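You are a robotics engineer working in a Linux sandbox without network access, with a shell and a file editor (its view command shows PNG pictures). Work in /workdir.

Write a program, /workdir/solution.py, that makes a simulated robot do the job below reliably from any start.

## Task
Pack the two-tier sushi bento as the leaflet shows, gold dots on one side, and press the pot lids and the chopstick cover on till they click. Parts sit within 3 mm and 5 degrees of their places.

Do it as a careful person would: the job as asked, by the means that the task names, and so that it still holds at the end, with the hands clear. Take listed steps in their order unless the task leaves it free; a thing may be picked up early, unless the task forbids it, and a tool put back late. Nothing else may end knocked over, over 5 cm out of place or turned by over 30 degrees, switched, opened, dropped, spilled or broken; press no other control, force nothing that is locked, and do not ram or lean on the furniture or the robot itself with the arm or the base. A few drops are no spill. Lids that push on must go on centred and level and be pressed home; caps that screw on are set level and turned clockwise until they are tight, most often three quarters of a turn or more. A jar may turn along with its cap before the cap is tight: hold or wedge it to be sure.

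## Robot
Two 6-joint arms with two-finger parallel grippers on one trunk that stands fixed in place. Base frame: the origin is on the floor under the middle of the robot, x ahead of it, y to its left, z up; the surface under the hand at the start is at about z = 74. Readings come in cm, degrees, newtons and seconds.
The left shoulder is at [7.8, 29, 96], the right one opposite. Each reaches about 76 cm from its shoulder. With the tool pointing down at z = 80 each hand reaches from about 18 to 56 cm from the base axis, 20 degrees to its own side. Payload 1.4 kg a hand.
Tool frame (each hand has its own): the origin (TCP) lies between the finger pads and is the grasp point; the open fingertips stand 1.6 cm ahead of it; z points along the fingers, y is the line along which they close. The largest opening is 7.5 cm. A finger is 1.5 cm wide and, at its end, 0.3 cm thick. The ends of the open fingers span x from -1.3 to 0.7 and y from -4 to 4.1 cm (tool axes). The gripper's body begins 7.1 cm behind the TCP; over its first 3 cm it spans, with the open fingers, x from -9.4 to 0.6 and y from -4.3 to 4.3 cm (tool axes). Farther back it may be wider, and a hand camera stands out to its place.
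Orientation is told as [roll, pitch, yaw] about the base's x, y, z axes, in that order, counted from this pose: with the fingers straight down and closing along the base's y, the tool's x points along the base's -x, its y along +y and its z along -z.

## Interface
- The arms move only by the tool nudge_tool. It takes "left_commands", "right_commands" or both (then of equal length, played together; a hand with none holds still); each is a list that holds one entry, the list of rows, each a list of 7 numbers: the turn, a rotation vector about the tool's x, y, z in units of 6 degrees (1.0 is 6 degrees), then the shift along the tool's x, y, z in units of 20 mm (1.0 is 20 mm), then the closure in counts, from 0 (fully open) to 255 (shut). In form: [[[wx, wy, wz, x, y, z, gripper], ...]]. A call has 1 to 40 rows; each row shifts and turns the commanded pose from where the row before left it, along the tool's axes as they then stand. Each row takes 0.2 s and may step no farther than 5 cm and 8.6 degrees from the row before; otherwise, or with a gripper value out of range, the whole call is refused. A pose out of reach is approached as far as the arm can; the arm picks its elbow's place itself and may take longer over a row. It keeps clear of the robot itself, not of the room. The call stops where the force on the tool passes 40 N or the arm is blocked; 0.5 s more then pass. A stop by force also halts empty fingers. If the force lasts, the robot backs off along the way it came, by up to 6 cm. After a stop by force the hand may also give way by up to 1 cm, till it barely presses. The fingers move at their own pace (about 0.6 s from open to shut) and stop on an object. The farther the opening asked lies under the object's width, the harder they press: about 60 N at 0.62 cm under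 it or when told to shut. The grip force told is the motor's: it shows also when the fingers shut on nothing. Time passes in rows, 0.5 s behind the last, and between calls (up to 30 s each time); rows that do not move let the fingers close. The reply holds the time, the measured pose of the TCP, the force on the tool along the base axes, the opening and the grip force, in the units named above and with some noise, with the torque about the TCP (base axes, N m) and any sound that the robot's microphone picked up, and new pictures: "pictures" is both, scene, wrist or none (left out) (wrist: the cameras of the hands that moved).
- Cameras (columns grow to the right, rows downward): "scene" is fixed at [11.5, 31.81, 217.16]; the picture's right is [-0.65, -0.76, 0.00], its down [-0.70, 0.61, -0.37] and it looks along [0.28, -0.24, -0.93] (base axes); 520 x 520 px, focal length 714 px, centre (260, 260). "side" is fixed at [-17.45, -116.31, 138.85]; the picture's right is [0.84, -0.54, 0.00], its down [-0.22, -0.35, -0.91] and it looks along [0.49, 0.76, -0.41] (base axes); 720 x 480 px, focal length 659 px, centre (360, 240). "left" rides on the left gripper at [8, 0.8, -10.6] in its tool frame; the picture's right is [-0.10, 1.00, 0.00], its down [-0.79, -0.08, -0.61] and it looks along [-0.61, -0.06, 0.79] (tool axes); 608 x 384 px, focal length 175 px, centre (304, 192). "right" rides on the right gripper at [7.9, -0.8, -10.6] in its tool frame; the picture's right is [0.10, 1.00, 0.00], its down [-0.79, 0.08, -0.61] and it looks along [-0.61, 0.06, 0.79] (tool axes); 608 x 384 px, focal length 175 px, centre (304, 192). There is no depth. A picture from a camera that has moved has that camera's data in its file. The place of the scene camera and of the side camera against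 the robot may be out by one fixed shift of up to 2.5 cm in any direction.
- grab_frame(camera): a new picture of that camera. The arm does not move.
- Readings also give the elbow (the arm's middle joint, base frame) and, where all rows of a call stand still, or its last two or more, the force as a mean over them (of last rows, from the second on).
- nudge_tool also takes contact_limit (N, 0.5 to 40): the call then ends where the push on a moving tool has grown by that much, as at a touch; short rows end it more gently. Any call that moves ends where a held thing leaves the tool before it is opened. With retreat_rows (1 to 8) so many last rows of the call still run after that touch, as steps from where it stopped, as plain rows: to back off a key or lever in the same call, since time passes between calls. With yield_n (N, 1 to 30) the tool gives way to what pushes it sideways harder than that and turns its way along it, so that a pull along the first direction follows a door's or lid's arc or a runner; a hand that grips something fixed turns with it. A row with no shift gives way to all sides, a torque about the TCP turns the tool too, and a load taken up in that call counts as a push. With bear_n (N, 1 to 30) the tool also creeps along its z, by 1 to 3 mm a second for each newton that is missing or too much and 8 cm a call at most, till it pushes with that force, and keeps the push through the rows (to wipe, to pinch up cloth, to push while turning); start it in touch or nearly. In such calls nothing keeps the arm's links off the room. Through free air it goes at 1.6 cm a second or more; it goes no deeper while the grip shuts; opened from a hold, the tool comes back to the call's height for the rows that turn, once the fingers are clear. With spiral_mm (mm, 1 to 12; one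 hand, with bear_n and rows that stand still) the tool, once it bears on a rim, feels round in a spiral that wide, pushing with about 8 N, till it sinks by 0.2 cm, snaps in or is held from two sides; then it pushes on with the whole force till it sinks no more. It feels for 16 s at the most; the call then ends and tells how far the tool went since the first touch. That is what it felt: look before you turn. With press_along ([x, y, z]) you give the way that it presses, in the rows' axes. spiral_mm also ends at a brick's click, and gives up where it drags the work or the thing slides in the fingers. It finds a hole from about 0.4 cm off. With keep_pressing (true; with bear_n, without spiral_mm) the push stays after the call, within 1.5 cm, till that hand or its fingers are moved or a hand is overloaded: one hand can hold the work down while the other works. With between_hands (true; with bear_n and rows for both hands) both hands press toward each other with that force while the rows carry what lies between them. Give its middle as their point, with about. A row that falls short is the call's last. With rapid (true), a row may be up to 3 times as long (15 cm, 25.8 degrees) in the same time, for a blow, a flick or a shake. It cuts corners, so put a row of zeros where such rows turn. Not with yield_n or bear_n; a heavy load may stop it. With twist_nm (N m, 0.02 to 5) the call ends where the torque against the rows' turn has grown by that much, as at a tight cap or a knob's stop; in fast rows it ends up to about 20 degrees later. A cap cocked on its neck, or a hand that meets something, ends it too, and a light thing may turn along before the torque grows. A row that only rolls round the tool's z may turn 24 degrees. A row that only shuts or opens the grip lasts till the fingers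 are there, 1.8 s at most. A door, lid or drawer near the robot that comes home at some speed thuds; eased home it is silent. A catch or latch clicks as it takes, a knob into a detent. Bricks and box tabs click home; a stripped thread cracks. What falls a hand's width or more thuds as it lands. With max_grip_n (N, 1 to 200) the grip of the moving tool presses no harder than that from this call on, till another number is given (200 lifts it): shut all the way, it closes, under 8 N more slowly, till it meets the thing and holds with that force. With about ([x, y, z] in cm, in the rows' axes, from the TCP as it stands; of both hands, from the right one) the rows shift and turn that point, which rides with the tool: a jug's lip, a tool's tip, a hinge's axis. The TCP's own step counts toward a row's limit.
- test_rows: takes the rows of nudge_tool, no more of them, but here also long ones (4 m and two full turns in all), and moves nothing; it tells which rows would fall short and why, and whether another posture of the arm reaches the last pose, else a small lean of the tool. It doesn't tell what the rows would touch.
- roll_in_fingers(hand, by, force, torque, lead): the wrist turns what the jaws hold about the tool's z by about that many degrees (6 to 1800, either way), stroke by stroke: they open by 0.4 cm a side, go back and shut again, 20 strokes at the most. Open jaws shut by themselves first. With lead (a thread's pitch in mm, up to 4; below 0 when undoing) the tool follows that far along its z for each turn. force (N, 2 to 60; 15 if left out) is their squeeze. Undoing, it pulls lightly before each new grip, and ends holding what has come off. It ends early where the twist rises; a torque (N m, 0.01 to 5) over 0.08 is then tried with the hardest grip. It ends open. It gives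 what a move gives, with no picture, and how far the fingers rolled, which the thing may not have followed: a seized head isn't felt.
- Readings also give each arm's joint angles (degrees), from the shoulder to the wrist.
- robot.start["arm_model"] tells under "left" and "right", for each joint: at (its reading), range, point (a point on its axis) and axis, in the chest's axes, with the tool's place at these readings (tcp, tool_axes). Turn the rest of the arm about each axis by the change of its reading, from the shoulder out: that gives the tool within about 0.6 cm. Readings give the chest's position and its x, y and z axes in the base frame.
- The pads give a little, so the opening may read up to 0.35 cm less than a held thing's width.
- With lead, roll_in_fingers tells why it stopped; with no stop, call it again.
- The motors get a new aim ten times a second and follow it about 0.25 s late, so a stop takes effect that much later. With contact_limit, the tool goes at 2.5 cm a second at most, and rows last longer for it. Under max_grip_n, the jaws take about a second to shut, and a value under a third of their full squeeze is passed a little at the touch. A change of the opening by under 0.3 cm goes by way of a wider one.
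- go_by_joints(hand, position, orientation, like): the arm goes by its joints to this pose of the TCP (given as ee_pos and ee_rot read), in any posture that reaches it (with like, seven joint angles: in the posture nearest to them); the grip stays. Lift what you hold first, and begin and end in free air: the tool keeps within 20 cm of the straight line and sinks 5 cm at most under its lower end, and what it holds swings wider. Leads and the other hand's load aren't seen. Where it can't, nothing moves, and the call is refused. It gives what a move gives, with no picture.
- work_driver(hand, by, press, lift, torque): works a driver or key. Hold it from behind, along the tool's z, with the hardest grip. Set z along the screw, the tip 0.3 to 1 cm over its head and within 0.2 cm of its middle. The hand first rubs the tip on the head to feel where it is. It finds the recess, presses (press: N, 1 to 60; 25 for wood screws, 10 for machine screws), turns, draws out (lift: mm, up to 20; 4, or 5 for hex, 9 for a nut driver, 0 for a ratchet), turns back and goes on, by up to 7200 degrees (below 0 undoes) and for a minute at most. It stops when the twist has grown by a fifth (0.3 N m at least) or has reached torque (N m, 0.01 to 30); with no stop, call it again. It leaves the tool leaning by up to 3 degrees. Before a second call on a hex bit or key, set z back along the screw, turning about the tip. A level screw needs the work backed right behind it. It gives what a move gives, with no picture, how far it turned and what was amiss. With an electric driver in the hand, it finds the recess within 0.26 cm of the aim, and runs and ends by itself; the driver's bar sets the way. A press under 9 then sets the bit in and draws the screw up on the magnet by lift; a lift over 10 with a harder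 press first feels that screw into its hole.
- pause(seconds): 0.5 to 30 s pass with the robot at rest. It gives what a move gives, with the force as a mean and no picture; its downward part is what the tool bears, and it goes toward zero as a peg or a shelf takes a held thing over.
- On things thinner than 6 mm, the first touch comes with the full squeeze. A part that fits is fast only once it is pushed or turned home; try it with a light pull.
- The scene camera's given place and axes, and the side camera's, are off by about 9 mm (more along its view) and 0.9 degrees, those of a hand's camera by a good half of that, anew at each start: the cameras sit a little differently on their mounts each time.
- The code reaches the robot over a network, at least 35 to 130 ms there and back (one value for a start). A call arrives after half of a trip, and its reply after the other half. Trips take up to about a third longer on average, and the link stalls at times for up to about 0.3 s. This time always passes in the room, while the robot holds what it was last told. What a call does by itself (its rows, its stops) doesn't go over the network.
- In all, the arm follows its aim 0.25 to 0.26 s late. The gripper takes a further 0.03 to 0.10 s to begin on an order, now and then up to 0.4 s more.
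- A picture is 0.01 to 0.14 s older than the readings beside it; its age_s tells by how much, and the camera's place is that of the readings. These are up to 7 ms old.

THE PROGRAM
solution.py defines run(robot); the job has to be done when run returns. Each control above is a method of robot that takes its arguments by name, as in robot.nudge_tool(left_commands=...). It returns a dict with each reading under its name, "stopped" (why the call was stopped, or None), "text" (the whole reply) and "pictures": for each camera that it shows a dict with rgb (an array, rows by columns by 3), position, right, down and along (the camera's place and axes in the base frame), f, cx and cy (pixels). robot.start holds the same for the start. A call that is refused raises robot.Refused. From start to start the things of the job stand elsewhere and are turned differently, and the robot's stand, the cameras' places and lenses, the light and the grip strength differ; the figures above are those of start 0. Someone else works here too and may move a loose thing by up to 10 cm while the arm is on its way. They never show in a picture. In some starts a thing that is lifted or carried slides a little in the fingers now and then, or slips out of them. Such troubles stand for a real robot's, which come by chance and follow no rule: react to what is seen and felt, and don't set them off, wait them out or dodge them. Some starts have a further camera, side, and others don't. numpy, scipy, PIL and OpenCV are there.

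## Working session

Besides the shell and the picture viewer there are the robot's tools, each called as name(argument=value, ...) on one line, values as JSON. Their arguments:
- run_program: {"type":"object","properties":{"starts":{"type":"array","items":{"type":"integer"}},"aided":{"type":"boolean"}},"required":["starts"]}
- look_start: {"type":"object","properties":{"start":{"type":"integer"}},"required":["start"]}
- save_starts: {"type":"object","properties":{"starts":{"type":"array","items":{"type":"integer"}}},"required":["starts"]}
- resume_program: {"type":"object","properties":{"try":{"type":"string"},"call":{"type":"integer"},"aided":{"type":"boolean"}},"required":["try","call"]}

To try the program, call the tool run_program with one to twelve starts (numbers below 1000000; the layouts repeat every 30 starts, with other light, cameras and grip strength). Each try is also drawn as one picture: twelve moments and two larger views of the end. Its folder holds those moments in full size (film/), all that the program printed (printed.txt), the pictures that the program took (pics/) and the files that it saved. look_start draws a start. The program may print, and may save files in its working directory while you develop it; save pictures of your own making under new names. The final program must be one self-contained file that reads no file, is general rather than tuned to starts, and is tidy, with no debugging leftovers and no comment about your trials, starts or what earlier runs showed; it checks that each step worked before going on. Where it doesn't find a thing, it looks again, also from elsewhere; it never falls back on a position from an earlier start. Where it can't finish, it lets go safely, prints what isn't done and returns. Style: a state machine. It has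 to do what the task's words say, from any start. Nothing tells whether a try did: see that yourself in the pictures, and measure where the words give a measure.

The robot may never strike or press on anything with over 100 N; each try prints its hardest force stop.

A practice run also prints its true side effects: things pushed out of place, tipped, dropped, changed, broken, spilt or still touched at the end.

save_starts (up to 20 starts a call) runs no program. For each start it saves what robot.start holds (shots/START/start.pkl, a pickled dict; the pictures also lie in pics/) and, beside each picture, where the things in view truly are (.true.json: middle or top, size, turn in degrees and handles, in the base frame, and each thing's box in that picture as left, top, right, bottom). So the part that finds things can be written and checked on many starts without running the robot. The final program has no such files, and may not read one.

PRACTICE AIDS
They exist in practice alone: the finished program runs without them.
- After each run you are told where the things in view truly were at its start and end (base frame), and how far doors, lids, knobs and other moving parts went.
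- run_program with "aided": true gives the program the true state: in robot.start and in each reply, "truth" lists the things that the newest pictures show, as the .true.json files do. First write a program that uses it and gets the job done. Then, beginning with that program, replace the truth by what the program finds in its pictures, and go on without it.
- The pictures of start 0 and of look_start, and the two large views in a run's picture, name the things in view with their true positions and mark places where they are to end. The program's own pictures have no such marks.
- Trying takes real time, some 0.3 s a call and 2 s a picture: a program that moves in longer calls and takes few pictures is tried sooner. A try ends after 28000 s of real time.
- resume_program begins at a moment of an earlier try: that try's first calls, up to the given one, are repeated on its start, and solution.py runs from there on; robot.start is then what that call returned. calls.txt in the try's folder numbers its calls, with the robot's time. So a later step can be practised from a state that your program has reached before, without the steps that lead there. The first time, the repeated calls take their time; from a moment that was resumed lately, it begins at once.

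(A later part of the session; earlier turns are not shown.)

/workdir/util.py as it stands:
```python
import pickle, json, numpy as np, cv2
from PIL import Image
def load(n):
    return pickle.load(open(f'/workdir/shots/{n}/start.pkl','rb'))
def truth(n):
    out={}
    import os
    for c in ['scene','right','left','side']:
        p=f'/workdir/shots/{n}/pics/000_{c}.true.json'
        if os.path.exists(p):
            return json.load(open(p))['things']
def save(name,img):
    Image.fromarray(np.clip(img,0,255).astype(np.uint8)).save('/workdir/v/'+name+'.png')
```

View /workdir/v/leaf1.png

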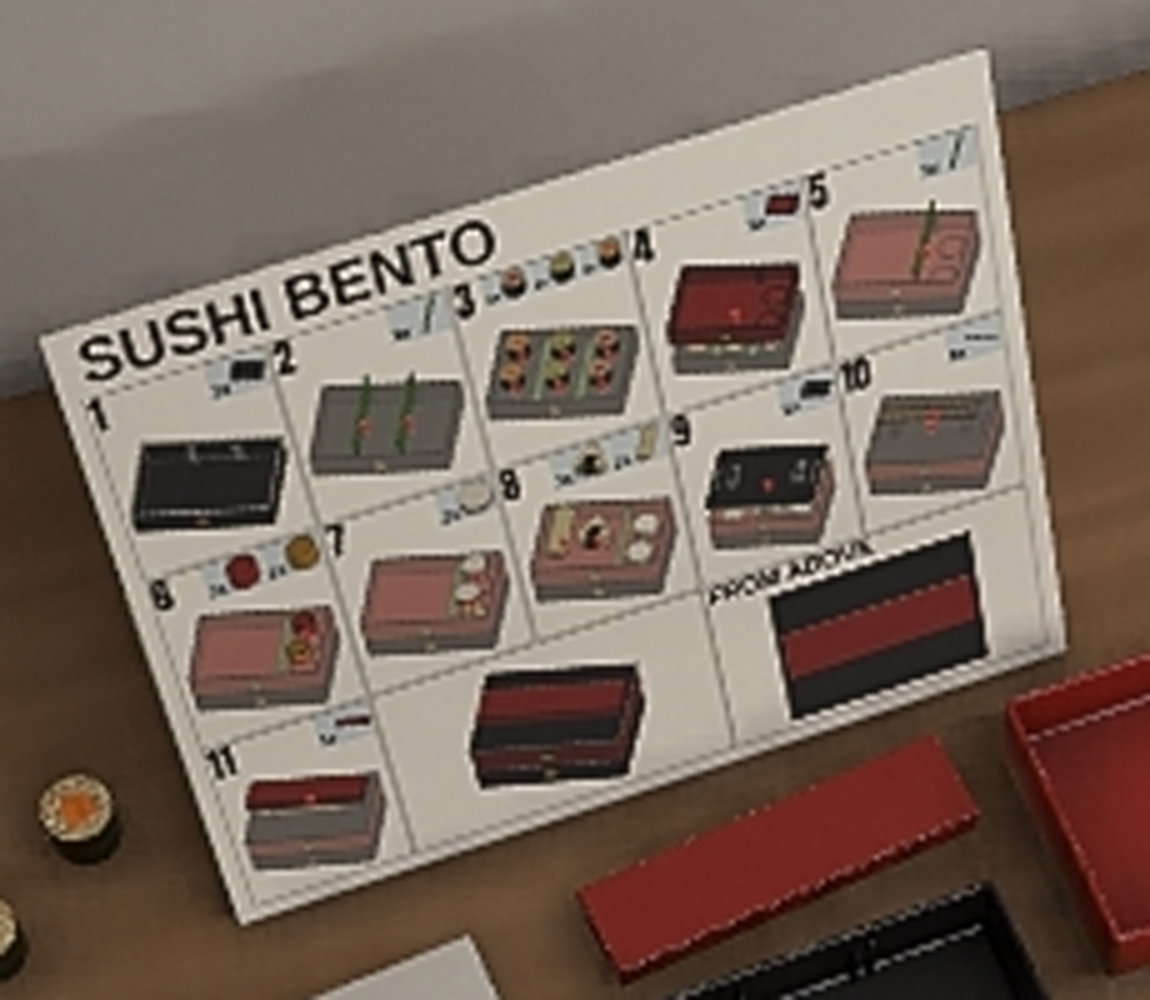

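View /workdir/v/scenes0.png

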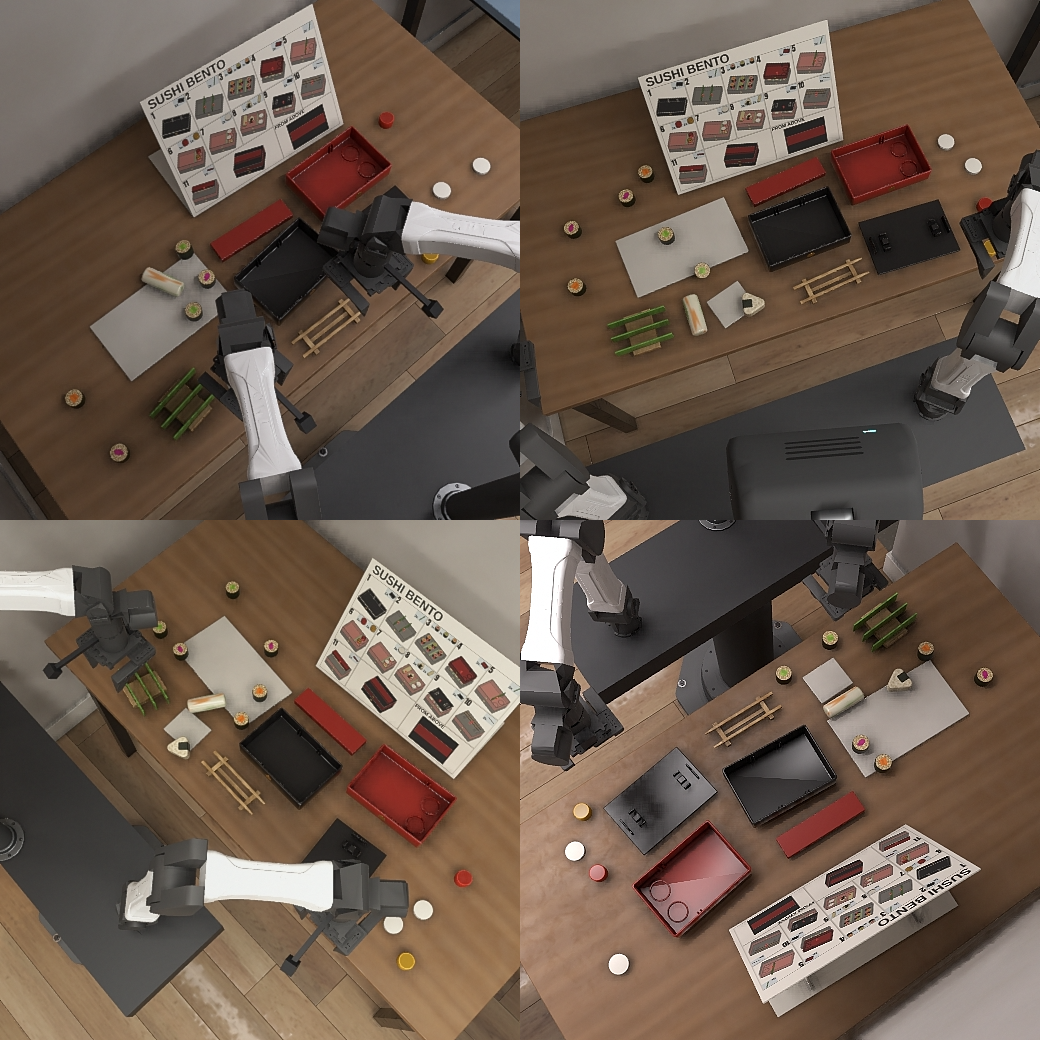

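View /workdir/v/scenes4.png

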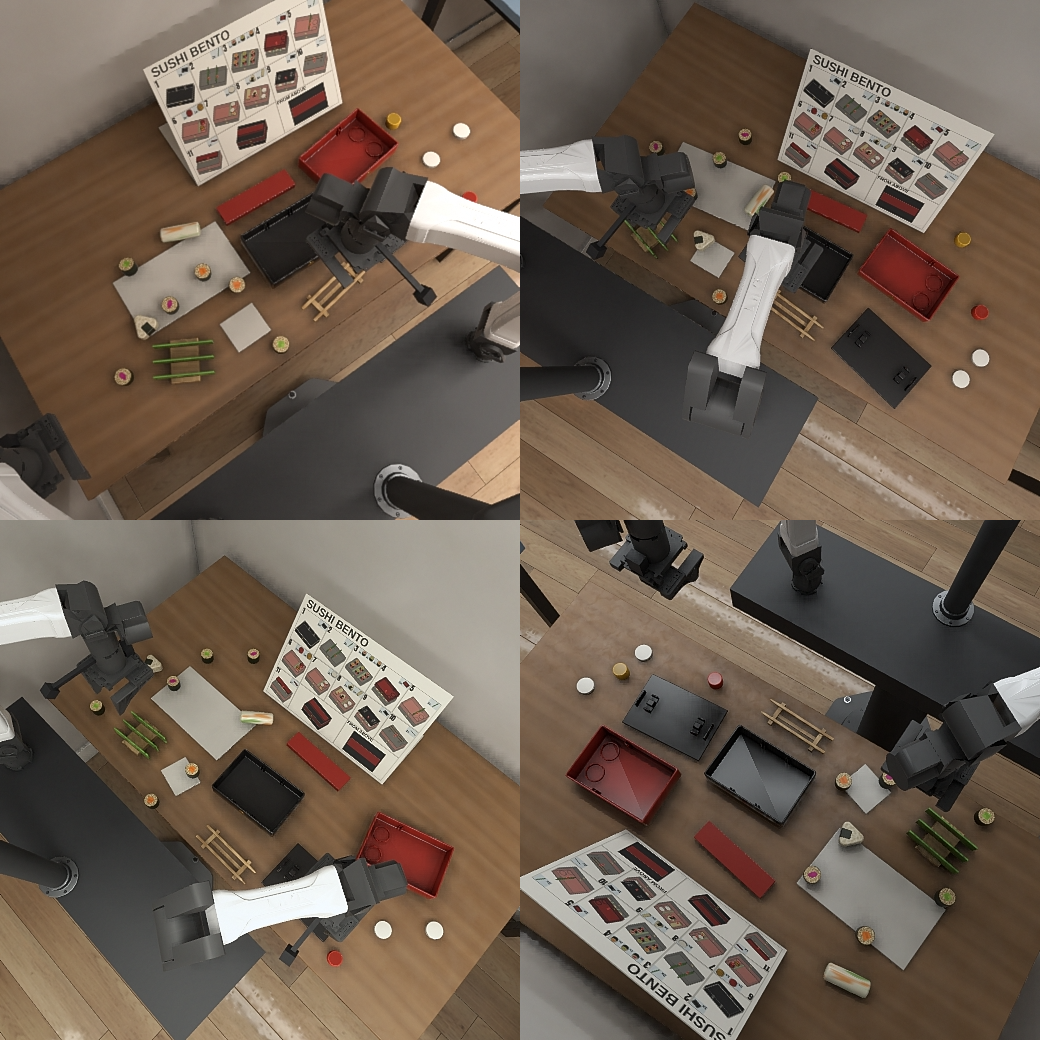

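View /workdir/v/scenes8.png

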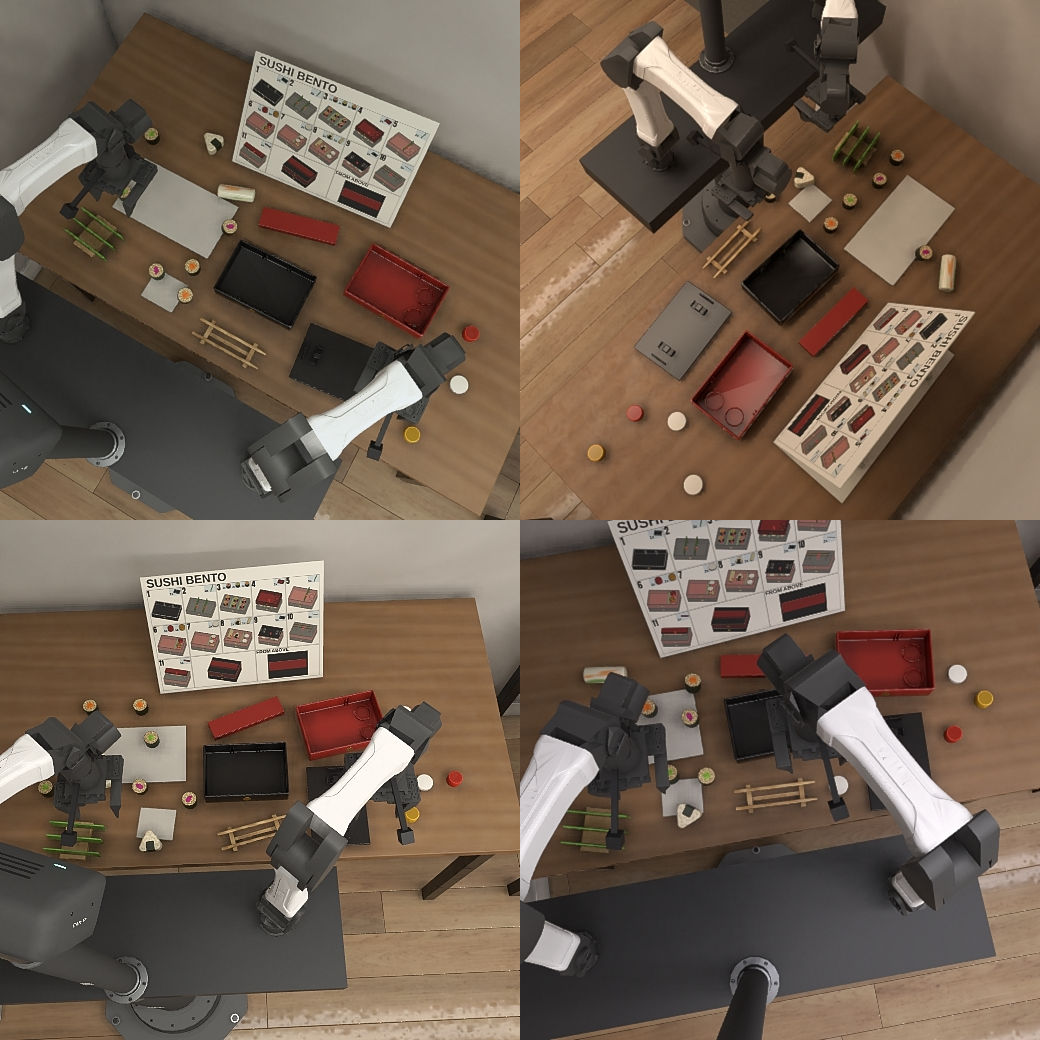

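save_starts(starts=[20,21,22,23,24,25,26,27,28,29,30,31,32,33,34,35,36,37,38,39])

```text
shots/20: start.pkl, pics/000_scene.true.json, pics/000_right.true.json, pics/000_left.true.json, pics/000_side.true.json
shots/21: start.pkl, pics/000_scene.true.json, pics/000_right.true.json, pics/000_left.true.json, pics/000_side.true.json
shots/22: start.pkl, pics/000_scene.true.json, pics/000_right.true.json, pics/000_left.true.json, pics/000_side.true.json
shots/23: start.pkl, pics/000_scene.true.json, pics/000_right.true.json, pics/000_left.true.json, pics/000_side.true.json
shots/24: start.pkl, pics/000_scene.true.json, pics/000_right.true.json, pics/000_left.true.json, pics/000_side.true.json
shots/25: start.pkl, pics/000_scene.true.json, pics/000_right.true.json, pics/000_left.true.json, pics/000_side.true.json
shots/26: start.pkl, pics/000_scene.true.json, pics/000_right.true.json, pics/000_left.true.json, pics/000_side.true.json
shots/27: start.pkl, pics/000_scene.true.json, pics/000_right.true.json, pics/000_left.true.json, pics/000_side.true.json
shots/28: start.pkl, pics/000_scene.true.json, pics/000_right.true.json, pics/000_left.true.json, pics/000_side.true.json
shots/29: start.pkl, pics/000_scene.true.json, pics/000_right.true.json, pics/000_left.true.json, pics/000_side.true.json
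shots/30: start.pkl, pics/000_scene.true.json, pics/000_right.true.json, pics/000_left.true.json, pics/000_side.true.json
shots/31: start.pkl, pics/000_scene.true.json, pics/000_right.true.json, pics/000_left.true.json, pics/000_side.true.json
shots/32: start.pkl, pics/000_scene.true.json, pics/000_right.true.json, pics/000_left.true.json, pics/000_side.true.json
shots/33: start.pkl, pics/000_scene.true.json, pics/000_right.true.json, pics/000_left.true.json, pics/000_side.true.json
shots/34: start.pkl, pics/000_scene.true.json, pics/000_right.true.json, pics/000_left.true.json, pics/000_side.true.json
shots/35: start.pkl, pics/000_scene.true.json, pics/000_right.true.json, pics/000_left.true.json, pics/000_side.true.json
shots/36: start.pkl, pics/000_scene.true.json, pics/000_right.true.json, pics/000_left.true.json, pics/000_side.true.json
shots/37: start.pkl, pics/000_scene.true.json, pics/000_right.true.json, pics/000_left.true.json, pics/000_side.true.json
shots/38: start.pkl, pics/000_scene.true.json, pics/000_right.true.json, pics/000_left.true.json, pics/000_side.true.json
shots/39: start.pkl, pics/000_scene.true.json, pics/000_right.true.json, pics/000_left.true.json, pics/000_side.true.json
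```

```bash
cd /workdir && python3 -c "
from util import *
import collections
D=collections.defaultdict(list)
for n in range(30):
    T=truth(n)
    s=load(n)
    row=[]
    for t in T:
        D[t['name']].append(t['centre']+[t['yaw'],t['tilt']])
    g=lambda nm:[t for t in T if t['name']==nm]
    f=lambda nm:' '.join('(%.0f,%.0f,%.0f|%.0f)'%(*t['centre'],t['yaw']) for t in g(nm))
    print(n,len(T),list(s['pictures'])[3:],'B',f('black bento tier'),'R',f('red bento tier'),'L',f('bento lid'),'D',f('bento divider')[:18],'P',f('peanut sauce pot'),f('chilli sauce pot'),[t['name'] for t in T][16:])
for k,v in D.items():
    v=np.array(v); print(k,len(v),v.min(0),v.max(0))
for n in range(30,40):
    T=truth(n);T0=truth(n-30); s=load(n)
    print(n,T[0]['centre'],T0[0]['centre'],T[5]['centre'],T0[5]['centre'],list(s['pictures']),s['pictures']['scene']['position'])
"
```

```text
0 16 ['side'] B (51,-10,76|-85) R (61,-33,76|-90) L (45,-32,75|-90) D (39,24,76|-81) (43 P (34,-35,75|86) (65,-52,75|-126) []
1 16 ['side'] B (52,-20,76|-87) R (61,-43,76|-88) L (43,-43,75|-92) D (38,21,76|-90) (41 P (34,-59,75|57) (44,-63,75|-35) []
2 16 ['side'] B (53,-25,76|-90) R (64,-48,76|-84) L (42,-50,75|-172) D (37,13,76|-103) (4 P (39,-73,75|-47) (61,-70,75|101) []
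3 16 ['side'] B (49,-21,76|-95) R (57,-48,76|-83) L (39,-44,75|-83) D (30,18,76|-87) (34 P (32,-59,75|1) (44,-63,75|96) []
4 16 ['side'] B (47,-15,76|-92) R (57,-38,76|-82) L (39,-38,75|-86) D (36,21,76|-120) (3 P (58,-53,75|-78) (32,-54,75|-137) []
5 16 ['side'] B (43,-25,76|-91) R (52,-49,76|-97) L (32,-53,75|-103) D (27,12,76|-108) (3 P (67,-57,75|61) (53,-68,75|42) []
6 16 ['side'] B (42,-15,76|-84) R (56,-52,76|107) L (34,-42,75|-89) D (29,19,76|-85) (32 P (22,-36,75|14) (26,-56,75|62) []
7 16 ['side'] B (46,-17,76|-91) R (62,-41,76|-89) L (44,-41,75|-85) D (35,23,76|-100) (3 P (42,-58,75|164) (32,-38,75|-124) []
8 16 ['side'] B (42,-11,76|-88) R (56,-38,76|-92) L (34,-35,75|-83) D (30,31,76|-97) (33 P (29,-55,75|-45) (55,-57,75|-132) []
9 16 ['side'] B (47,-28,76|-93) R (56,-54,76|-85) L (37,-54,75|-83) D (32,10,76|-81) (35 P (43,-86,75|110) (43,-75,75|-142) []
10 16 ['side'] B (42,-25,76|-90) R (54,-49,76|-79) L (34,-46,75|0) D (24,15,76|-97) (28 P (30,-64,75|-22) (39,-75,75|-25) []
11 16 ['side'] B (44,-12,76|-89) R (53,-37,76|-99) L (32,-36,75|-4) D (25,29,76|-105) (2 P (42,-57,75|28) (35,-49,75|123) []
12 16 ['side'] B (39,-17,76|-90) R (45,-44,76|-89) L (26,-41,75|-98) D (23,24,76|-102) (2 P (22,-62,75|-30) (42,-62,75|74) []
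13 16 ['side'] B (47,-27,76|-94) R (58,-51,76|-79) L (42,-50,75|-90) D (33,11,76|-90) (36 P (31,-66,75|-44) (68,-68,75|161) []
14 16 ['side'] B (44,-25,76|-86) R (54,-49,76|-110) L (34,-51,75|-87) D (31,14,76|-90) (34 P (28,-76,75|88) (33,-70,75|78) []
15 16 ['side'] B (46,-21,76|-86) R (57,-44,76|-90) L (41,-47,75|-85) D (30,15,76|-83) (34 P (50,-70,75|-118) (29,-48,75|-108) []
16 16 ['side'] B (51,-20,76|-88) R (61,-43,76|-95) L (44,-44,75|-96) D (40,20,76|-91) (43 P (33,-52,75|93) (58,-66,75|38) []
17 16 ['side'] B (47,-32,76|-94) R (66,-62,76|95) L (40,-54,75|-90) D (31,3,76|-63) (34, P (32,-70,75|15) (33,-77,75|-156) []
18 16 ['side'] B (54,-14,76|-91) R (58,-43,76|-94) L (40,-38,75|-97) D (39,20,76|-88) (42 P (42,-65,75|-41) (41,-58,75|96) []
19 16 ['side'] B (37,-24,76|-90) R (49,-51,76|-107) L (30,-49,75|-90) D (22,14,76|-74) (25 P (22,-72,75|-172) (46,-69,75|29) []
20 16 ['side'] B (41,-25,76|-88) R (52,-53,76|80) L (35,-49,75|-92) D (26,10,76|-98) (30 P (26,-63,75|-178) (23,-43,75|120) []
21 16 ['side'] B (47,-23,76|-95) R (56,-47,76|-89) L (40,-49,75|-88) D (32,12,76|-94) (35 P (29,-56,75|63) (66,-70,75|-157) []
22 16 ['side'] B (41,-10,76|-93) R (52,-34,76|-98) L (35,-38,75|-93) D (26,25,76|-101) (2 P (28,-62,75|180) (38,-60,75|135) []
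23 16 ['side'] B (43,-11,76|-80) R (52,-34,76|-90) L (32,-32,75|-4) D (28,30,76|-89) (31 P (30,-59,75|-19) (40,-44,75|70) []
24 16 ['side'] B (47,-32,76|-90) R (64,-62,76|-11) L (41,-56,75|-82) D (39,2,76|-84) (42, P (29,-44,75|138) (48,-72,75|-108) []
25 16 ['side'] B (48,-11,76|-102) R (55,-38,76|-93) L (40,-34,75|-90) D (30,25,76|-90) (34 P (38,-50,75|-113) (57,-56,75|120) []
26 16 ['side'] B (48,-30,76|-87) R (63,-65,76|180) L (38,-58,75|-86) D (34,4,76|-58) (37, P (33,-75,75|173) (50,-51,75|-74) []
27 16 ['side'] B (38,-16,76|-84) R (47,-40,76|-88) L (28,-40,75|-88) D (20,25,76|-81) (23 P (53,-60,75|16) (24,-68,75|77) []
28 16 ['side'] B (49,-10,76|-91) R (60,-34,76|-83) L (40,-33,75|-96) D (33,28,76|-60) (36 P (30,-58,75|-70) (36,-51,75|-77) []
29 16 ['side'] B (48,-20,76|-90) R (57,-42,76|85) L (41,-42,75|-91) D (32,19,76|-111) (3 P (31,-58,75|-101) (47,-68,75|34) []
black bento tier 30 [  37.2  -32.4   76.1 -102.     0. ] [ 54.5  -9.5  76.1 -80.    0. ]
red bento tier 30 [  44.8  -64.6   76.4 -110.     0. ] [ 65.7 -32.9  76.4 180.    0. ]
bento divider 90 [  19.5    2.3   75.9 -120.     0. ] [ 46.3  31.4  75.9 -58.    0. ]
carrot maki 60 [  21.7  -12.2   75.3 -178.     0. ] [ 77.8  40.9  75.9 171.   18. ]
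avocado maki 60 [  26.5  -15.5   75.3 -180.     0. ] [ 74.6  40.3  75.9 180.   20. ]
cabbage maki 60 [  21.8  -11.5   75.3 -179.     0. ] [ 76.3  42.   75.9 175.   18. ]
rice paper roll 30 [  28.2  -13.    75.5 -173.     0. ] [ 77.1  22.   76.1 180.   31. ]
rice ball 30 [  19.6  -14.3   75.3 -170.     0. ] [ 68.   33.6  75.9 179.   12. ]
peanut sauce pot 30 [  21.6  -86.2   75.1 -178.     0. ] [ 67.4 -35.3  75.1 180.    0. ]
chilli sauce pot 30 [  23.   -77.2   75.1 -157.     0. ] [ 68.2 -37.9  75.1 161.    0. ]
bento lid 30 [  26.4  -58.3   75.2 -172.     0. ] [ 44.7 -31.7  75.2   0.    0. ]
30 [50.7, -9.4, 76.1] [50.7, -9.5, 76.1] [36.9, 11.6, 75.7] [36.9, 11.5, 75.7] ['scene', 'right', 'left', 'side'] [ 57.14 -20.65 188.66]
31 [52.4, -19.8, 76.1] [52.4, -19.8, 76.1] [77.8, 9.6, 75.3] [77.8, 9.6, 75.3] ['scene', 'right', 'left', 'side'] [-7.3100e+00 -1.6000e-01  2.1534e+02]
32 [52.9, -24.9, 76.1] [52.9, -24.9, 76.1] [51.2, -10.4, 75.9] [51.2, -10.4, 75.9] ['scene', 'right', 'left', 'side'] [ 73.33 -38.58 184.  ]
33 [49.1, -21.3, 76.1] [49.1, -21.3, 76.1] [59.3, -2.1, 75.9] [59.3, -2.1, 75.9] ['scene', 'right', 'left', 'side'] [ 49.29 -22.82 192.35]
34 [46.9, -15.0, 76.1] [46.9, -15.0, 76.1] [52.1, 5.9, 75.9] [52.1, 5.9, 75.9] ['scene', 'right', 'left', 'side'] [ 71.83   2.07 180.69]
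35 [42.8, -25.1, 76.1] [42.8, -25.1, 76.1] [24.4, -12.2, 75.3] [24.4, -12.2, 75.3] ['scene', 'right', 'left', 'side'] [ 18.57 -28.47 184.52]
36 [42.5, -15.1, 76.1] [42.5, -15.1, 76.1] [21.7, 2.8, 75.3] [21.7, 2.8, 75.3] ['scene', 'right', 'left', 'side'] [  8.62 -32.09 187.05]
37 [46.2, -16.7, 76.1] [46.2, -16.7, 76.1] [37.9, -0.9, 75.8] [37.9, -0.9, 75.8] ['scene', 'right', 'left', 'side'] [ 25.63  16.36 185.44]
38 [42.3, -10.9, 76.1] [42.3, -10.9, 76.1] [31.0, 4.1, 75.6] [31.0, 4.1, 75.6] ['scene', 'right', 'left', 'side'] [ 10.66 -41.41 218.17]
39 [46.7, -28.2, 76.1] [46.7, -28.2, 76.1] [44.8, -11.2, 75.3] [44.8, -11.2, 75.3] ['scene', 'right', 'left', 'side'] [ 60.75 -41.39 222.51]
```

```bash
cd /workdir && cat > leaf.py <<'EOF'
from util import *
im=load(1)['pictures']['scene']['rgb']
src=np.float32([[110+40/5,10+335/5],[110+988/5,10+45/5],[110+1068/5,10+650/5],[110+243/5,10+925/5]])-0.4
W,H=1200,840
dst=np.float32([[0,0],[W,0],[W,H],[0,H]])
M=cv2.getPerspectiveTransform(src,dst)
ref=cv2.warpPerspective(im,M,(W,H),flags=cv2.INTER_CUBIC)
sift=cv2.SIFT_create()
S=0.5
refs=cv2.resize(ref,None,fx=S,fy=S,interpolation=cv2.INTER_AREA)
g0=cv2.cvtColor(refs,cv2.COLOR_RGB2GRAY)
k0,d0=sift.detectAndCompute(g0,None)
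outs=[]
for n in range(40):
    im=load(n)['pictures']['scene']['rgb']
    up=cv2.resize(im,None,fx=3,fy=3,interpolation=cv2.INTER_CUBIC)
    g=cv2.cvtColor(up,cv2.COLOR_RGB2GRAY)
    k,d=sift.detectAndCompute(g,None)
    m=[a for a,b in cv2.BFMatcher().knnMatch(d0,d,k=2) if a.distance<0.8*b.distance]
    if len(m)<12: print(n,'few');continue
    Hm,inl=cv2.findHomography(np.float32([k0[a.queryIdx].pt for a in m]),np.float32([k[a.trainIdx].pt for a in m]),cv2.RANSAC,3)
    try:
        cc,Hm=cv2.findTransformECC(g0,g,Hm.astype(np.float32),cv2.MOTION_HOMOGRAPHY,(3,60,1e-5),None,5)
    except Exception as e: print(n,'ecc');continue
    o=cv2.warpPerspective(up,Hm@np.array([[S,0,-.25],[0,S,-.25],[0,0,1]]),(W,H),flags=cv2.INTER_CUBIC|cv2.WARP_INVERSE_MAP)
    print(n,inl.sum(),round(cc,3))
    if cc>0.85: outs.append((n,o))
pickle.dump(outs,open('v/leafs.pkl','wb'))
A=np.stack([o.astype(np.float32)/np.percentile(o,80,axis=(0,1)) for n,o in outs]).mean(0)*220
A=A+1.5*(A-cv2.GaussianBlur(A,(0,0),4))
save('leafavg',A)
save('leafstep3',np.vstack([np.hstack([o[110:330,480:720] for n,o in outs[k:k+6]]) for k in range(0,len(outs)-5,6)]))
EOF
python3 leaf.py
```

```text
0 280 0.987
1 1152 0.999
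2 308 0.989
3 ecc
4 215 0.977
5 343 0.987
6 262 0.988
7 138 0.989
8 269 0.987
9 ecc
10 271 0.986
11 235 0.985
12 241 0.862
13 254 0.987
14 235 0.982
15 302 0.987
16 237 0.983
17 223 0.981
18 242 0.982
19 207 0.98
20 253 0.963
21 179 0.979
22 321 0.988
23 70 0.986
24 213 0.977
25 249 0.985
26 135 0.983
27 203 0.804
28 268 0.991
29 184 0.979
30 119 0.976
31 292 0.985
32 101 0.985
33 211 0.985
34 32 0.982
35 182 0.976
36 275 0.987
37 275 0.99
38 260 0.987
39 95 0.981
```

View /workdir/v/leafavg.png

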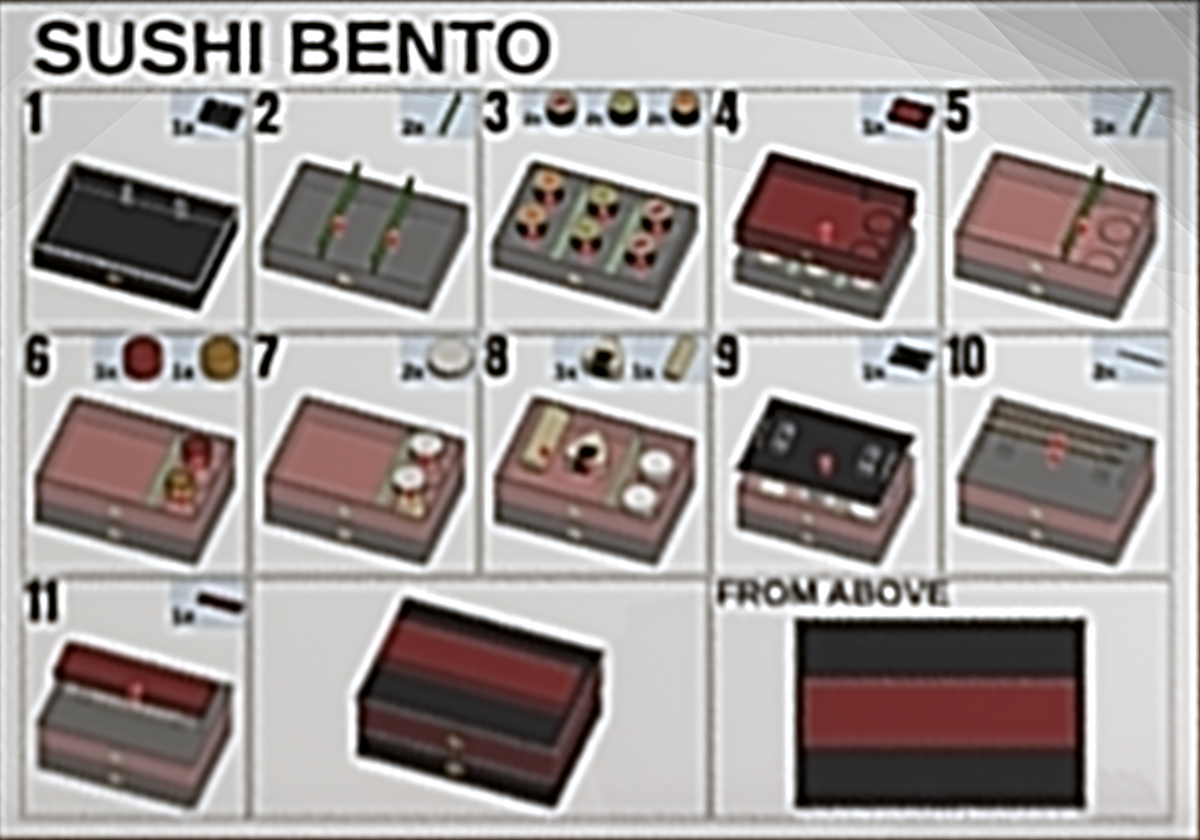

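View /workdir/v/leafstep3.png

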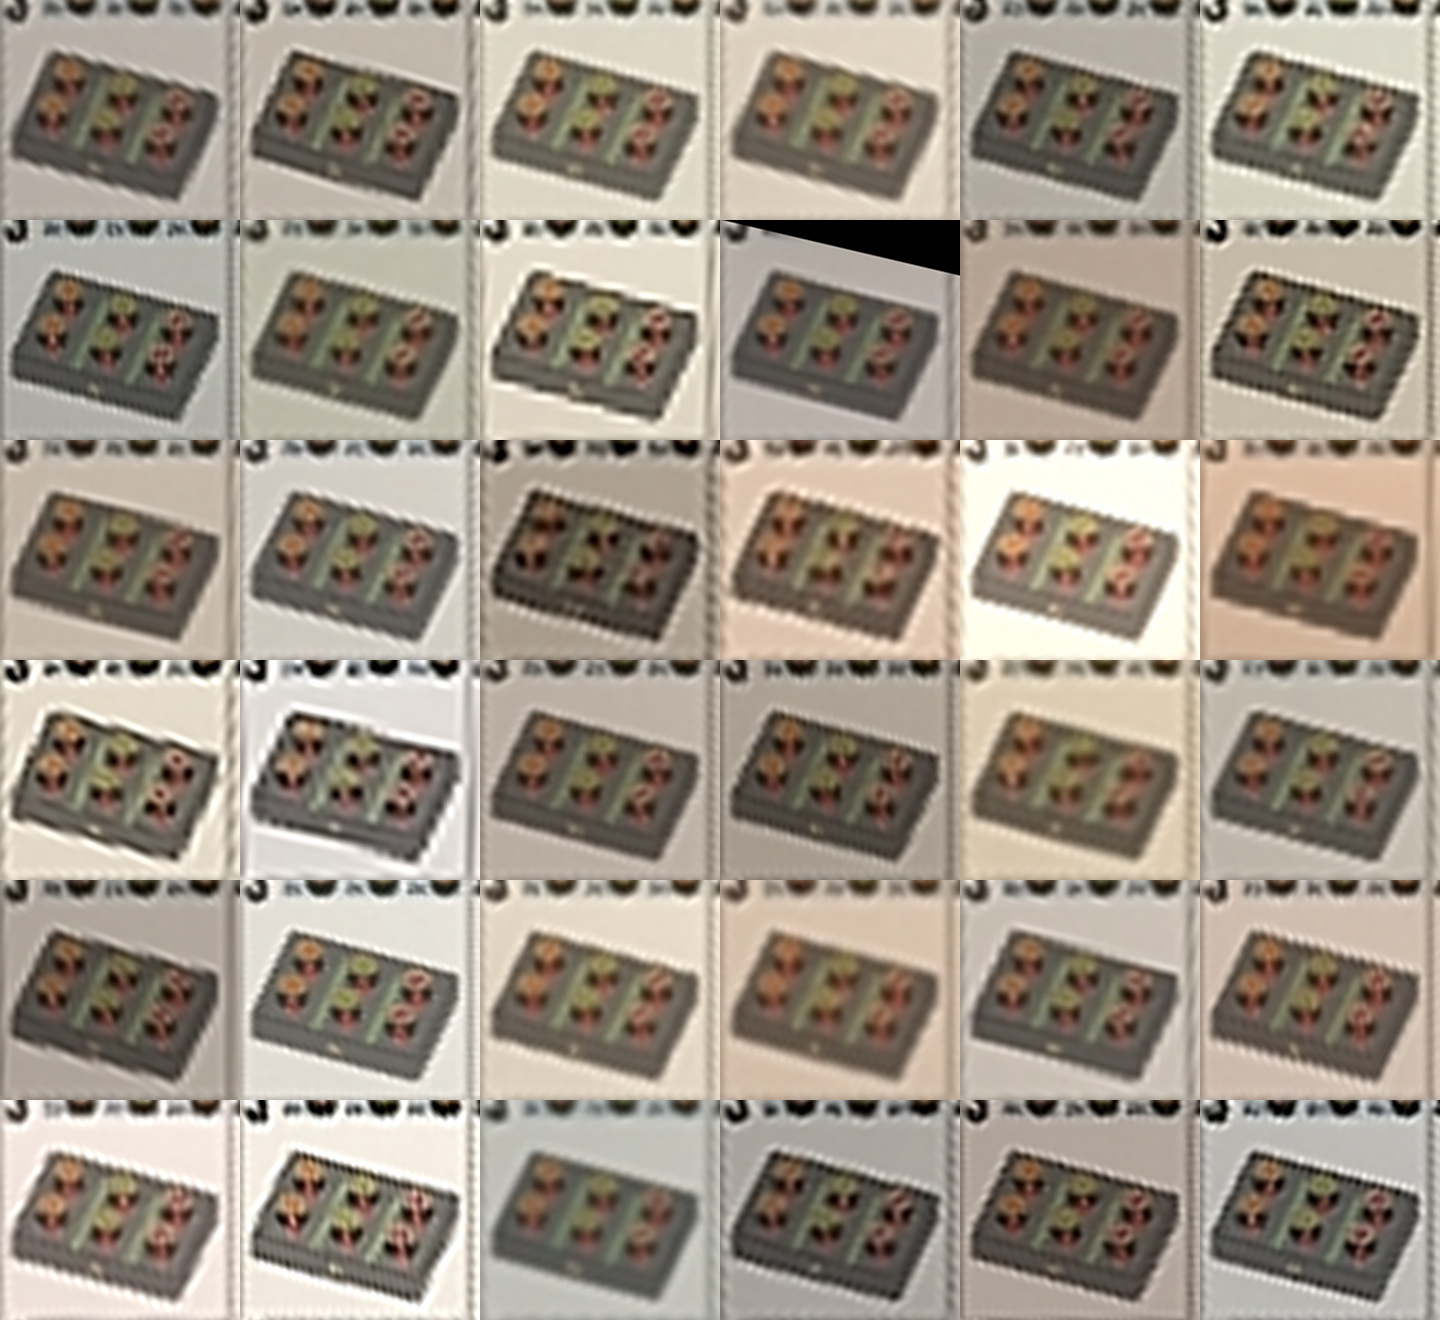

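```bash
cd /workdir && python3 -c "
from util import *
s=load(1)
a=s['pictures']['left']['rgb'];b=load(3)['pictures']['right']['rgb']
save('w',cv2.resize(np.vstack([a,b]),None,fx=2,fy=2,interpolation=cv2.INTER_CUBIC))
for n in range(10):
  s=load(n)
  print({k:v for k,v in s['pictures']['left'].items() if k in('f','cx','cy','age_s')},s['pictures']['right']['f'],s['pictures']['left']['rgb'].shape, s['chest position'])
"
```

```text
{'f': 175.1, 'cx': 304.0, 'cy': 192.0, 'age_s': 0.022} 175.1 (384, 608, 3) [-0.02, 0.01, 96.0]
{'f': 175.1, 'cx': 304.0, 'cy': 192.0, 'age_s': 0.035} 175.1 (384, 608, 3) [0.0, 0.01, 96.0]
{'f': 175.1, 'cx': 304.0, 'cy': 192.0, 'age_s': 0.036} 175.1 (384, 608, 3) [-0.01, -0.01, 95.99]
{'f': 175.1, 'cx': 304.0, 'cy': 192.0, 'age_s': 0.052} 175.1 (384, 608, 3) [-0.01, -0.02, 96.0]
{'f': 175.1, 'cx': 304.0, 'cy': 192.0, 'age_s': 0.104} 175.1 (384, 608, 3) [-0.0, -0.0, 95.97]
{'f': 175.1, 'cx': 304.0, 'cy': 192.0, 'age_s': 0.04} 175.1 (384, 608, 3) [-0.02, -0.0, 95.99]
{'f': 175.1, 'cx': 304.0, 'cy': 192.0, 'age_s': 0.083} 175.1 (384, 608, 3) [-0.01, -0.01, 96.0]
{'f': 175.1, 'cx': 304.0, 'cy': 192.0, 'age_s': 0.109} 175.1 (384, 608, 3) [-0.0, 0.0, 96.01]
{'f': 175.1, 'cx': 304.0, 'cy': 192.0, 'age_s': 0.029} 175.1 (384, 608, 3) [0.01, -0.02, 96.0]
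{'f': 175.1, 'cx': 304.0, 'cy': 192.0, 'age_s': 0.126} 175.1 (384, 608, 3) [-0.0, -0.01, 96.01]
```

View /workdir/v/w.png

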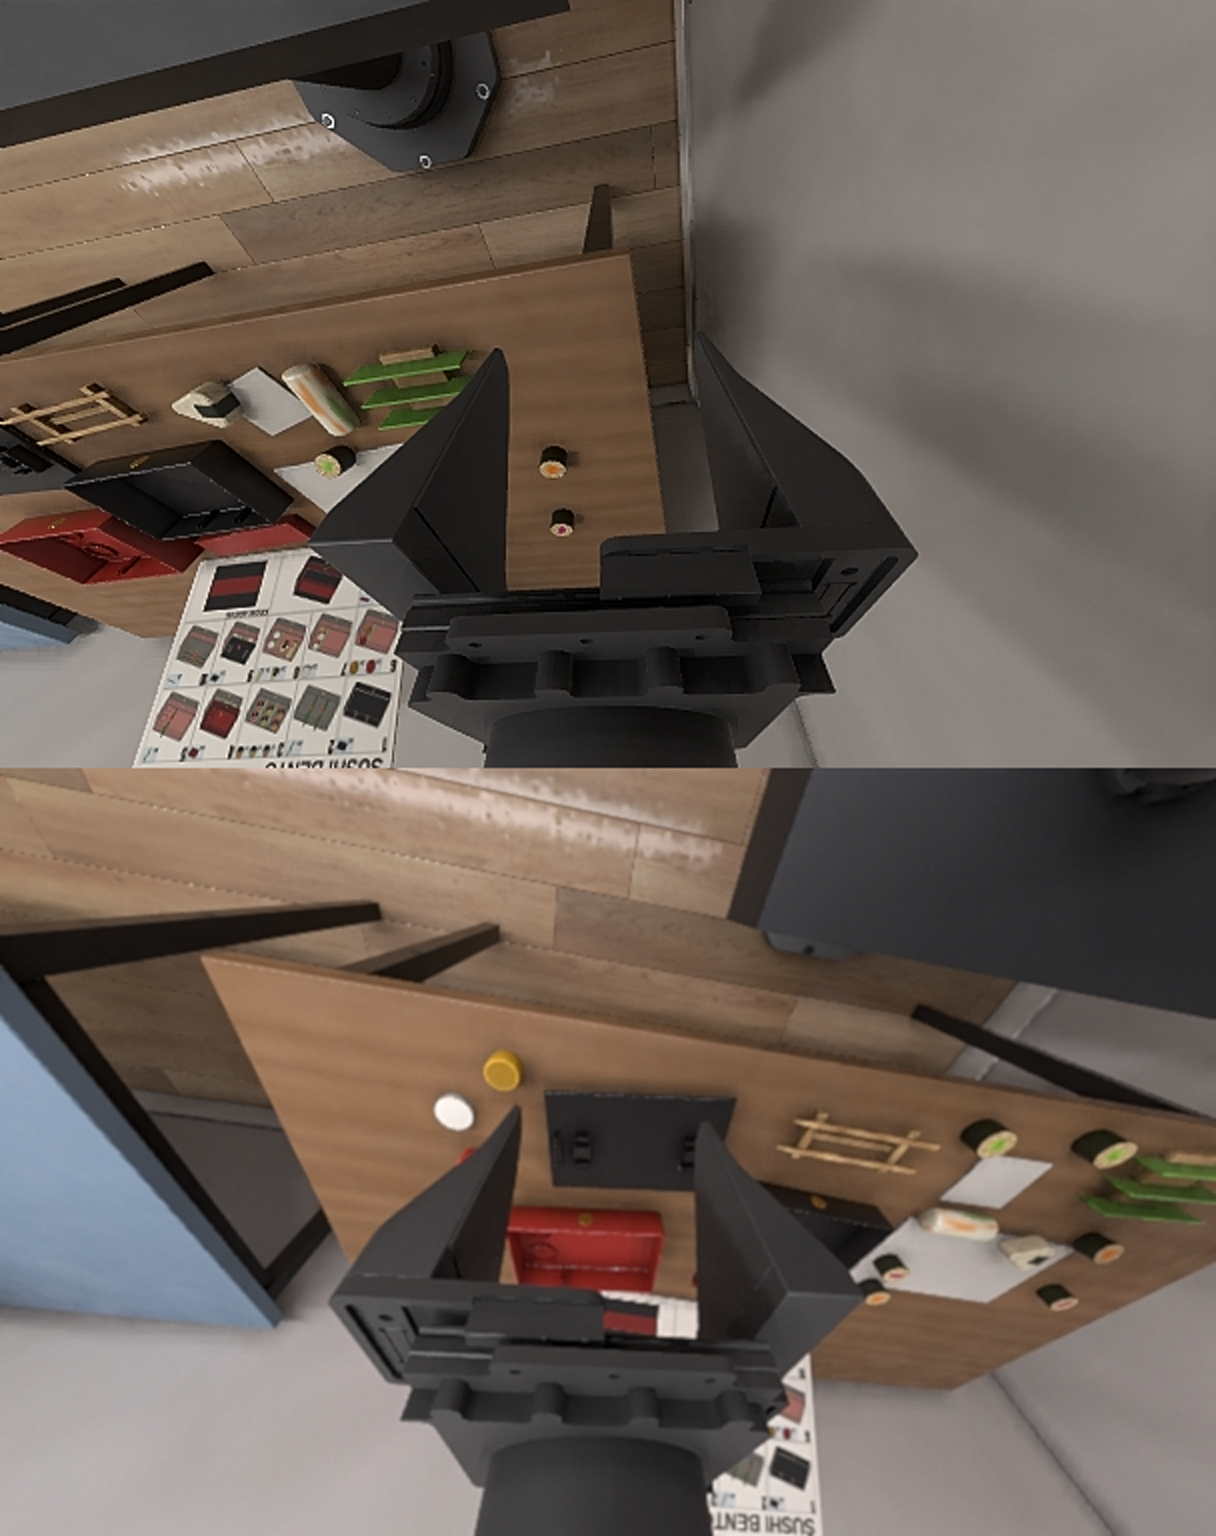

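```bash
cd /workdir && pip list 2>/dev/null; which gcc g++ cc; python3 --version; cat > kin0.py <<'EOF'
from util import *
from scipy.spatial.transform import Rotation as Rot
s=load(0)
for side in ('left','right'):
    m=s['arm_model'][side]
    # move to zero config
    def fk(q,upto=False):
        T=np.eye(4); pts=[];axs=[]
        for i in range(7):
            a=np.array(m['axis'][i]);p=np.array(m['point'][i])
            pts.append(T[:3,:3]@p+T[:3,3]);axs.append(T[:3,:3]@a)
            if not a.any(): continue
            R=Rot.from_rotvec(a/np.linalg.norm(a)*np.radians(q[i]-m['at'][i])).as_matrix()
            A=np.eye(4);A[:3,:3]=R;A[:3,3]=p-R@p
            T=T@A
        return T[:3,:3]@m['tcp']+T[:3,3],T[:3,:3]@np.array(m['tool_axes']).T,pts,axs
    for q in ([0,0,0,90,90,90,0],[0,0,0,0,0,90,0]):
        p,R,pts,axs=fk(q)
        np.set_printoptions(precision=3,suppress=True)
        print(side,q,p,'\n',R)
        for a,b in zip(pts,axs): print('   ',a,b)
EOF
python3 kin0.py
```

```text
Python 3.13.15
left [0, 0, 0, 90, 90, 90, 0] [28.1   30.     8.368] 
 [[-1.  0.  0.]
 [ 0.  1.  0.]
 [-0.  0. -1.]]
    [ 6.   30.   -4.09] [ 0.  0. -1.]
    [ 8.    30.001  0.   ] [0. 1. 0.]
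    [ 8.    30.001  0.   ] [0. 0. 0.]
    [ 8.    30.    26.397] [0. 1. 0.]
    [32.496 29.996 32.399] [0. 1. 0.]
    [36.452 29.998 25.007] [ 1. -0.  0.]
    [32.496 30.001 21.469] [-0. -0.  1.]
left [0, 0, 0, 0, 0, 90, 0] [ 6.395 30.001 74.925] 
 [[ 1. -0. -0.]
 [ 0.  1.  0.]
 [ 0. -0.  1.]]
    [ 6.   30.   -4.09] [ 0.  0. -1.]
    [ 8.    30.001  0.   ] [0. 1. 0.]
    [ 8.    30.001  0.   ] [0. 0. 0.]
    [ 8.    30.    26.397] [0. 1. 0.]
    [ 1.998 29.998 50.893] [0. 1. 0.]
    [-1.957 29.999 58.285] [-1.  0. -0.]
    [ 1.999 30.002 61.824] [ 0. -0. -1.]
right [0, 0, 0, 90, 90, 90, 0] [ 28.101 -30.004   8.374] 
 [[-1.  0. -0.]
 [ 0.  1. -0.]
 [ 0. -0. -1.]]
    [  6.   -30.    -4.09] [0. 0. 1.]
    [  8.    -29.992   0.   ] [0. 1. 0.]
    [  8.    -29.992   0.   ] [0. 0. 0.]
    [  7.997 -29.994  26.397] [0. 1. 0.]
    [ 32.497 -30.001  32.396] [0. 1. 0.]
    [ 36.45  -29.998  25.001] [-1.  0.  0.]
    [ 32.507 -29.999  21.466] [-0. -0. -1.]
right [0, 0, 0, 0, 0, 90, 0] [  6.394 -30.002  74.919] 
 [[ 1.  0.  0.]
 [-0.  1. -0.]
 [-0.  0.  1.]]
    [  6.   -30.    -4.09] [0. 0. 1.]
    [  8.    -29.992   0.   ] [0. 1. 0.]
    [  8.    -29.992   0.   ] [0. 0. 0.]
    [  7.997 -29.994  26.397] [0. 1. 0.]
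    [  1.998 -29.999  50.897] [ 0.  1. -0.]
    [ -1.954 -29.995  58.292] [ 1. -0. -0.]
    [  1.989 -29.997  61.827] [ 0. -0.  1.]which: no gcc in (/usr/local/sbin:/usr/local/bin:/usr/sbin:/usr/bin:/sbin:/bin)
which: no g++ in (/usr/local/sbin:/usr/local/bin:/usr/sbin:/usr/bin:/sbin:/bin)
which: no cc in (/usr/local/sbin:/usr/local/bin:/usr/sbin:/usr/bin:/sbin:/bin)
```

```bash
cd /workdir && python3 -c "
from util import *
BL=np.array([6,30]);BR=np.array([6,-30])
for n in range(30):
    T=truth(n)
    o=[]
    for t in T:
        c=np.array(t['centre'][:2]);dl=np.linalg.norm(c-BL);dr=np.linalg.norm(c-BR)
        o.append((min(dl,dr),dl,dr,t['name'],t['tilt'],c))
    b=o[0];r=o[1]
    far=sorted(o[2:],key=lambda x:-x[0])
    print(n,'black L%.0f R%.0f red R%.0f |'%(b[1],b[2],r[2]),'div R%.0f..%.0f|'%(o[2][2],o[4][2]),'; '.join('%s %.0f/%.0f'%(x[3][:8],x[1],x[2]) for x in far if x[0]>52), '| tilts',[x[4] for x in o if x[4]>0])
"
```

```text
0 black L60 R49 red R55 | div R64..68| avocado  68/72; chilli s 101/63; rice pap 62/74; cabbage  60/65; avocado  54/65; carrot m 53/88 | tilts [13, 17, 7]
1 black L68 R48 red R57 | div R60..64| carrot m 75/82; cabbage  69/81; cabbage  64/87; avocado  58/67 | tilts [20]
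2 black L72 R47 red R61 | div R53..56| cabbage  71/70; avocado  69/83; chilli s 114/68; carrot m 65/57; peanut s 108/54 | tilts [5, 10]
3 black L67 R44 red R54 | div R54..57| carrot m 62/60; cabbage  58/54 | tilts [11, 24]
4 black L61 R44 red R51 | div R59..59| rice pap 62/67; avocado  58/75; peanut s 98/57; carrot m 52/58 | tilts [14, 16, 11]
5 black L66 R37 red R50 | div R47..48| peanut s 106/67; cabbage  63/67; chilli s 109/61; avocado  66/56; avocado  54/61 | tilts []
6 black L58 R39 red R54 | div R54..57| cabbage  67/80; rice pap 60/60; avocado  56/78 | tilts [9]
7 black L62 R42 red R57 | div R61..63| rice pap 67/83; cabbage  59/62; carrot m 58/75 | tilts [11, 11]
8 black L55 R41 red R50 | div R66..68| rice bal 63/79; rice pap 58/64; chilli s 100/56; avocado  56/84 | tilts [12, 15, 15]
9 black L71 R41 red R56 | div R47..52| rice pap 75/74; peanut s 122/67; cabbage  68/67; chilli s 111/58 | tilts [15, 7]
10 black L66 R37 red R51 | div R49..51| carrot m 63/64; carrot m 58/71; chilli s 110/56; avocado  56/54 | tilts [11, 8]
11 black L57 R42 red R47 | div R62..62| carrot m 56/60; rice pap 56/76 | tilts [18, 12, 10, 11]
12 black L57 R36 red R41 | div R57..58| avocado  61/73; avocado  55/56 | tilts [13, 18]
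13 black L70 R42 red R57 | div R49..53| cabbage  74/78; chilli s 116/73; avocado  62/61; carrot m 66/58; avocado  61/52 | tilts [11, 7]
14 black L67 R38 red R52 | div R51..54| carrot m 69/69; carrot m 62/61; avocado  67/59 | tilts [10]
15 black L65 R41 red R53 | div R52..55| cabbage  73/80; carrot m 70/72; peanut s 109/60; carrot m 57/67 | tilts [15, 6]
16 black L67 R46 red R57 | div R61..64| cabbage  71/86; chilli s 110/64; rice pap 60/65; avocado  58/69 | tilts [15, 8]
17 black L74 R41 red R68 | div R42..48| carrot m 71/74; avocado  65/76; avocado  61/64; rice pap 69/61; cabbage  55/59; chilli s 110/54 | tilts [12, 11, 31]
18 black L65 R51 red R54 | div R60..64| rice pap 73/83; avocado  69/86; carrot m 63/64; avocado  54/59 | tilts []
19 black L62 R32 red R47 | div R47..51| cabbage  62/63; carrot m 59/69; chilli s 107/56 | tilts [10]
20 black L65 R35 red R52 | div R45..48| cabbage  64/71; cabbage  63/75; carrot m 54/62 | tilts [10, 12, 24, 9]
21 black L67 R41 red R53 | div R50..53| chilli s 117/72; carrot m 69/75; cabbage  61/61; avocado  68/59; cabbage  55/76 | tilts [11, 9]
22 black L54 R40 red R46 | div R59..60| carrot m 58/86; carrot m 58/66 | tilts [16, 8]
23 black L55 R41 red R46 | div R63..66| carrot m 59/88; avocado  59/73; cabbage  53/78 | tilts [13, 8]
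24 black L74 R41 red R66 | div R46..51| carrot m 69/66; rice pap 65/72; chilli s 110/60; rice bal 58/57; cabbage  56/65 | tilts [13, 9, 9]
25 black L59 R46 red R50 | div R60..63| avocado  61/72; chilli s 100/57; avocado  53/87 | tilts [17]
26 black L73 R42 red R66 | div R44..50| carrot m 72/69; rice pap 68/56; peanut s 108/52 | tilts [12, 13, 10]
27 black L56 R35 red R42 | div R56..59| carrot m 58/72; peanut s 101/56; carrot m 54/58 | tilts [11, 12]
28 black L59 R47 red R54 | div R64..70| avocado  65/77; cabbage  60/64; rice pap 58/77; carrot m 52/58 | tilts [15, 24]
29 black L65 R43 red R52 | div R56..57| avocado  63/75; rice pap 65/62; cabbage  60/81; chilli s 106/56; rice bal 56/52 | tilts [9]
```

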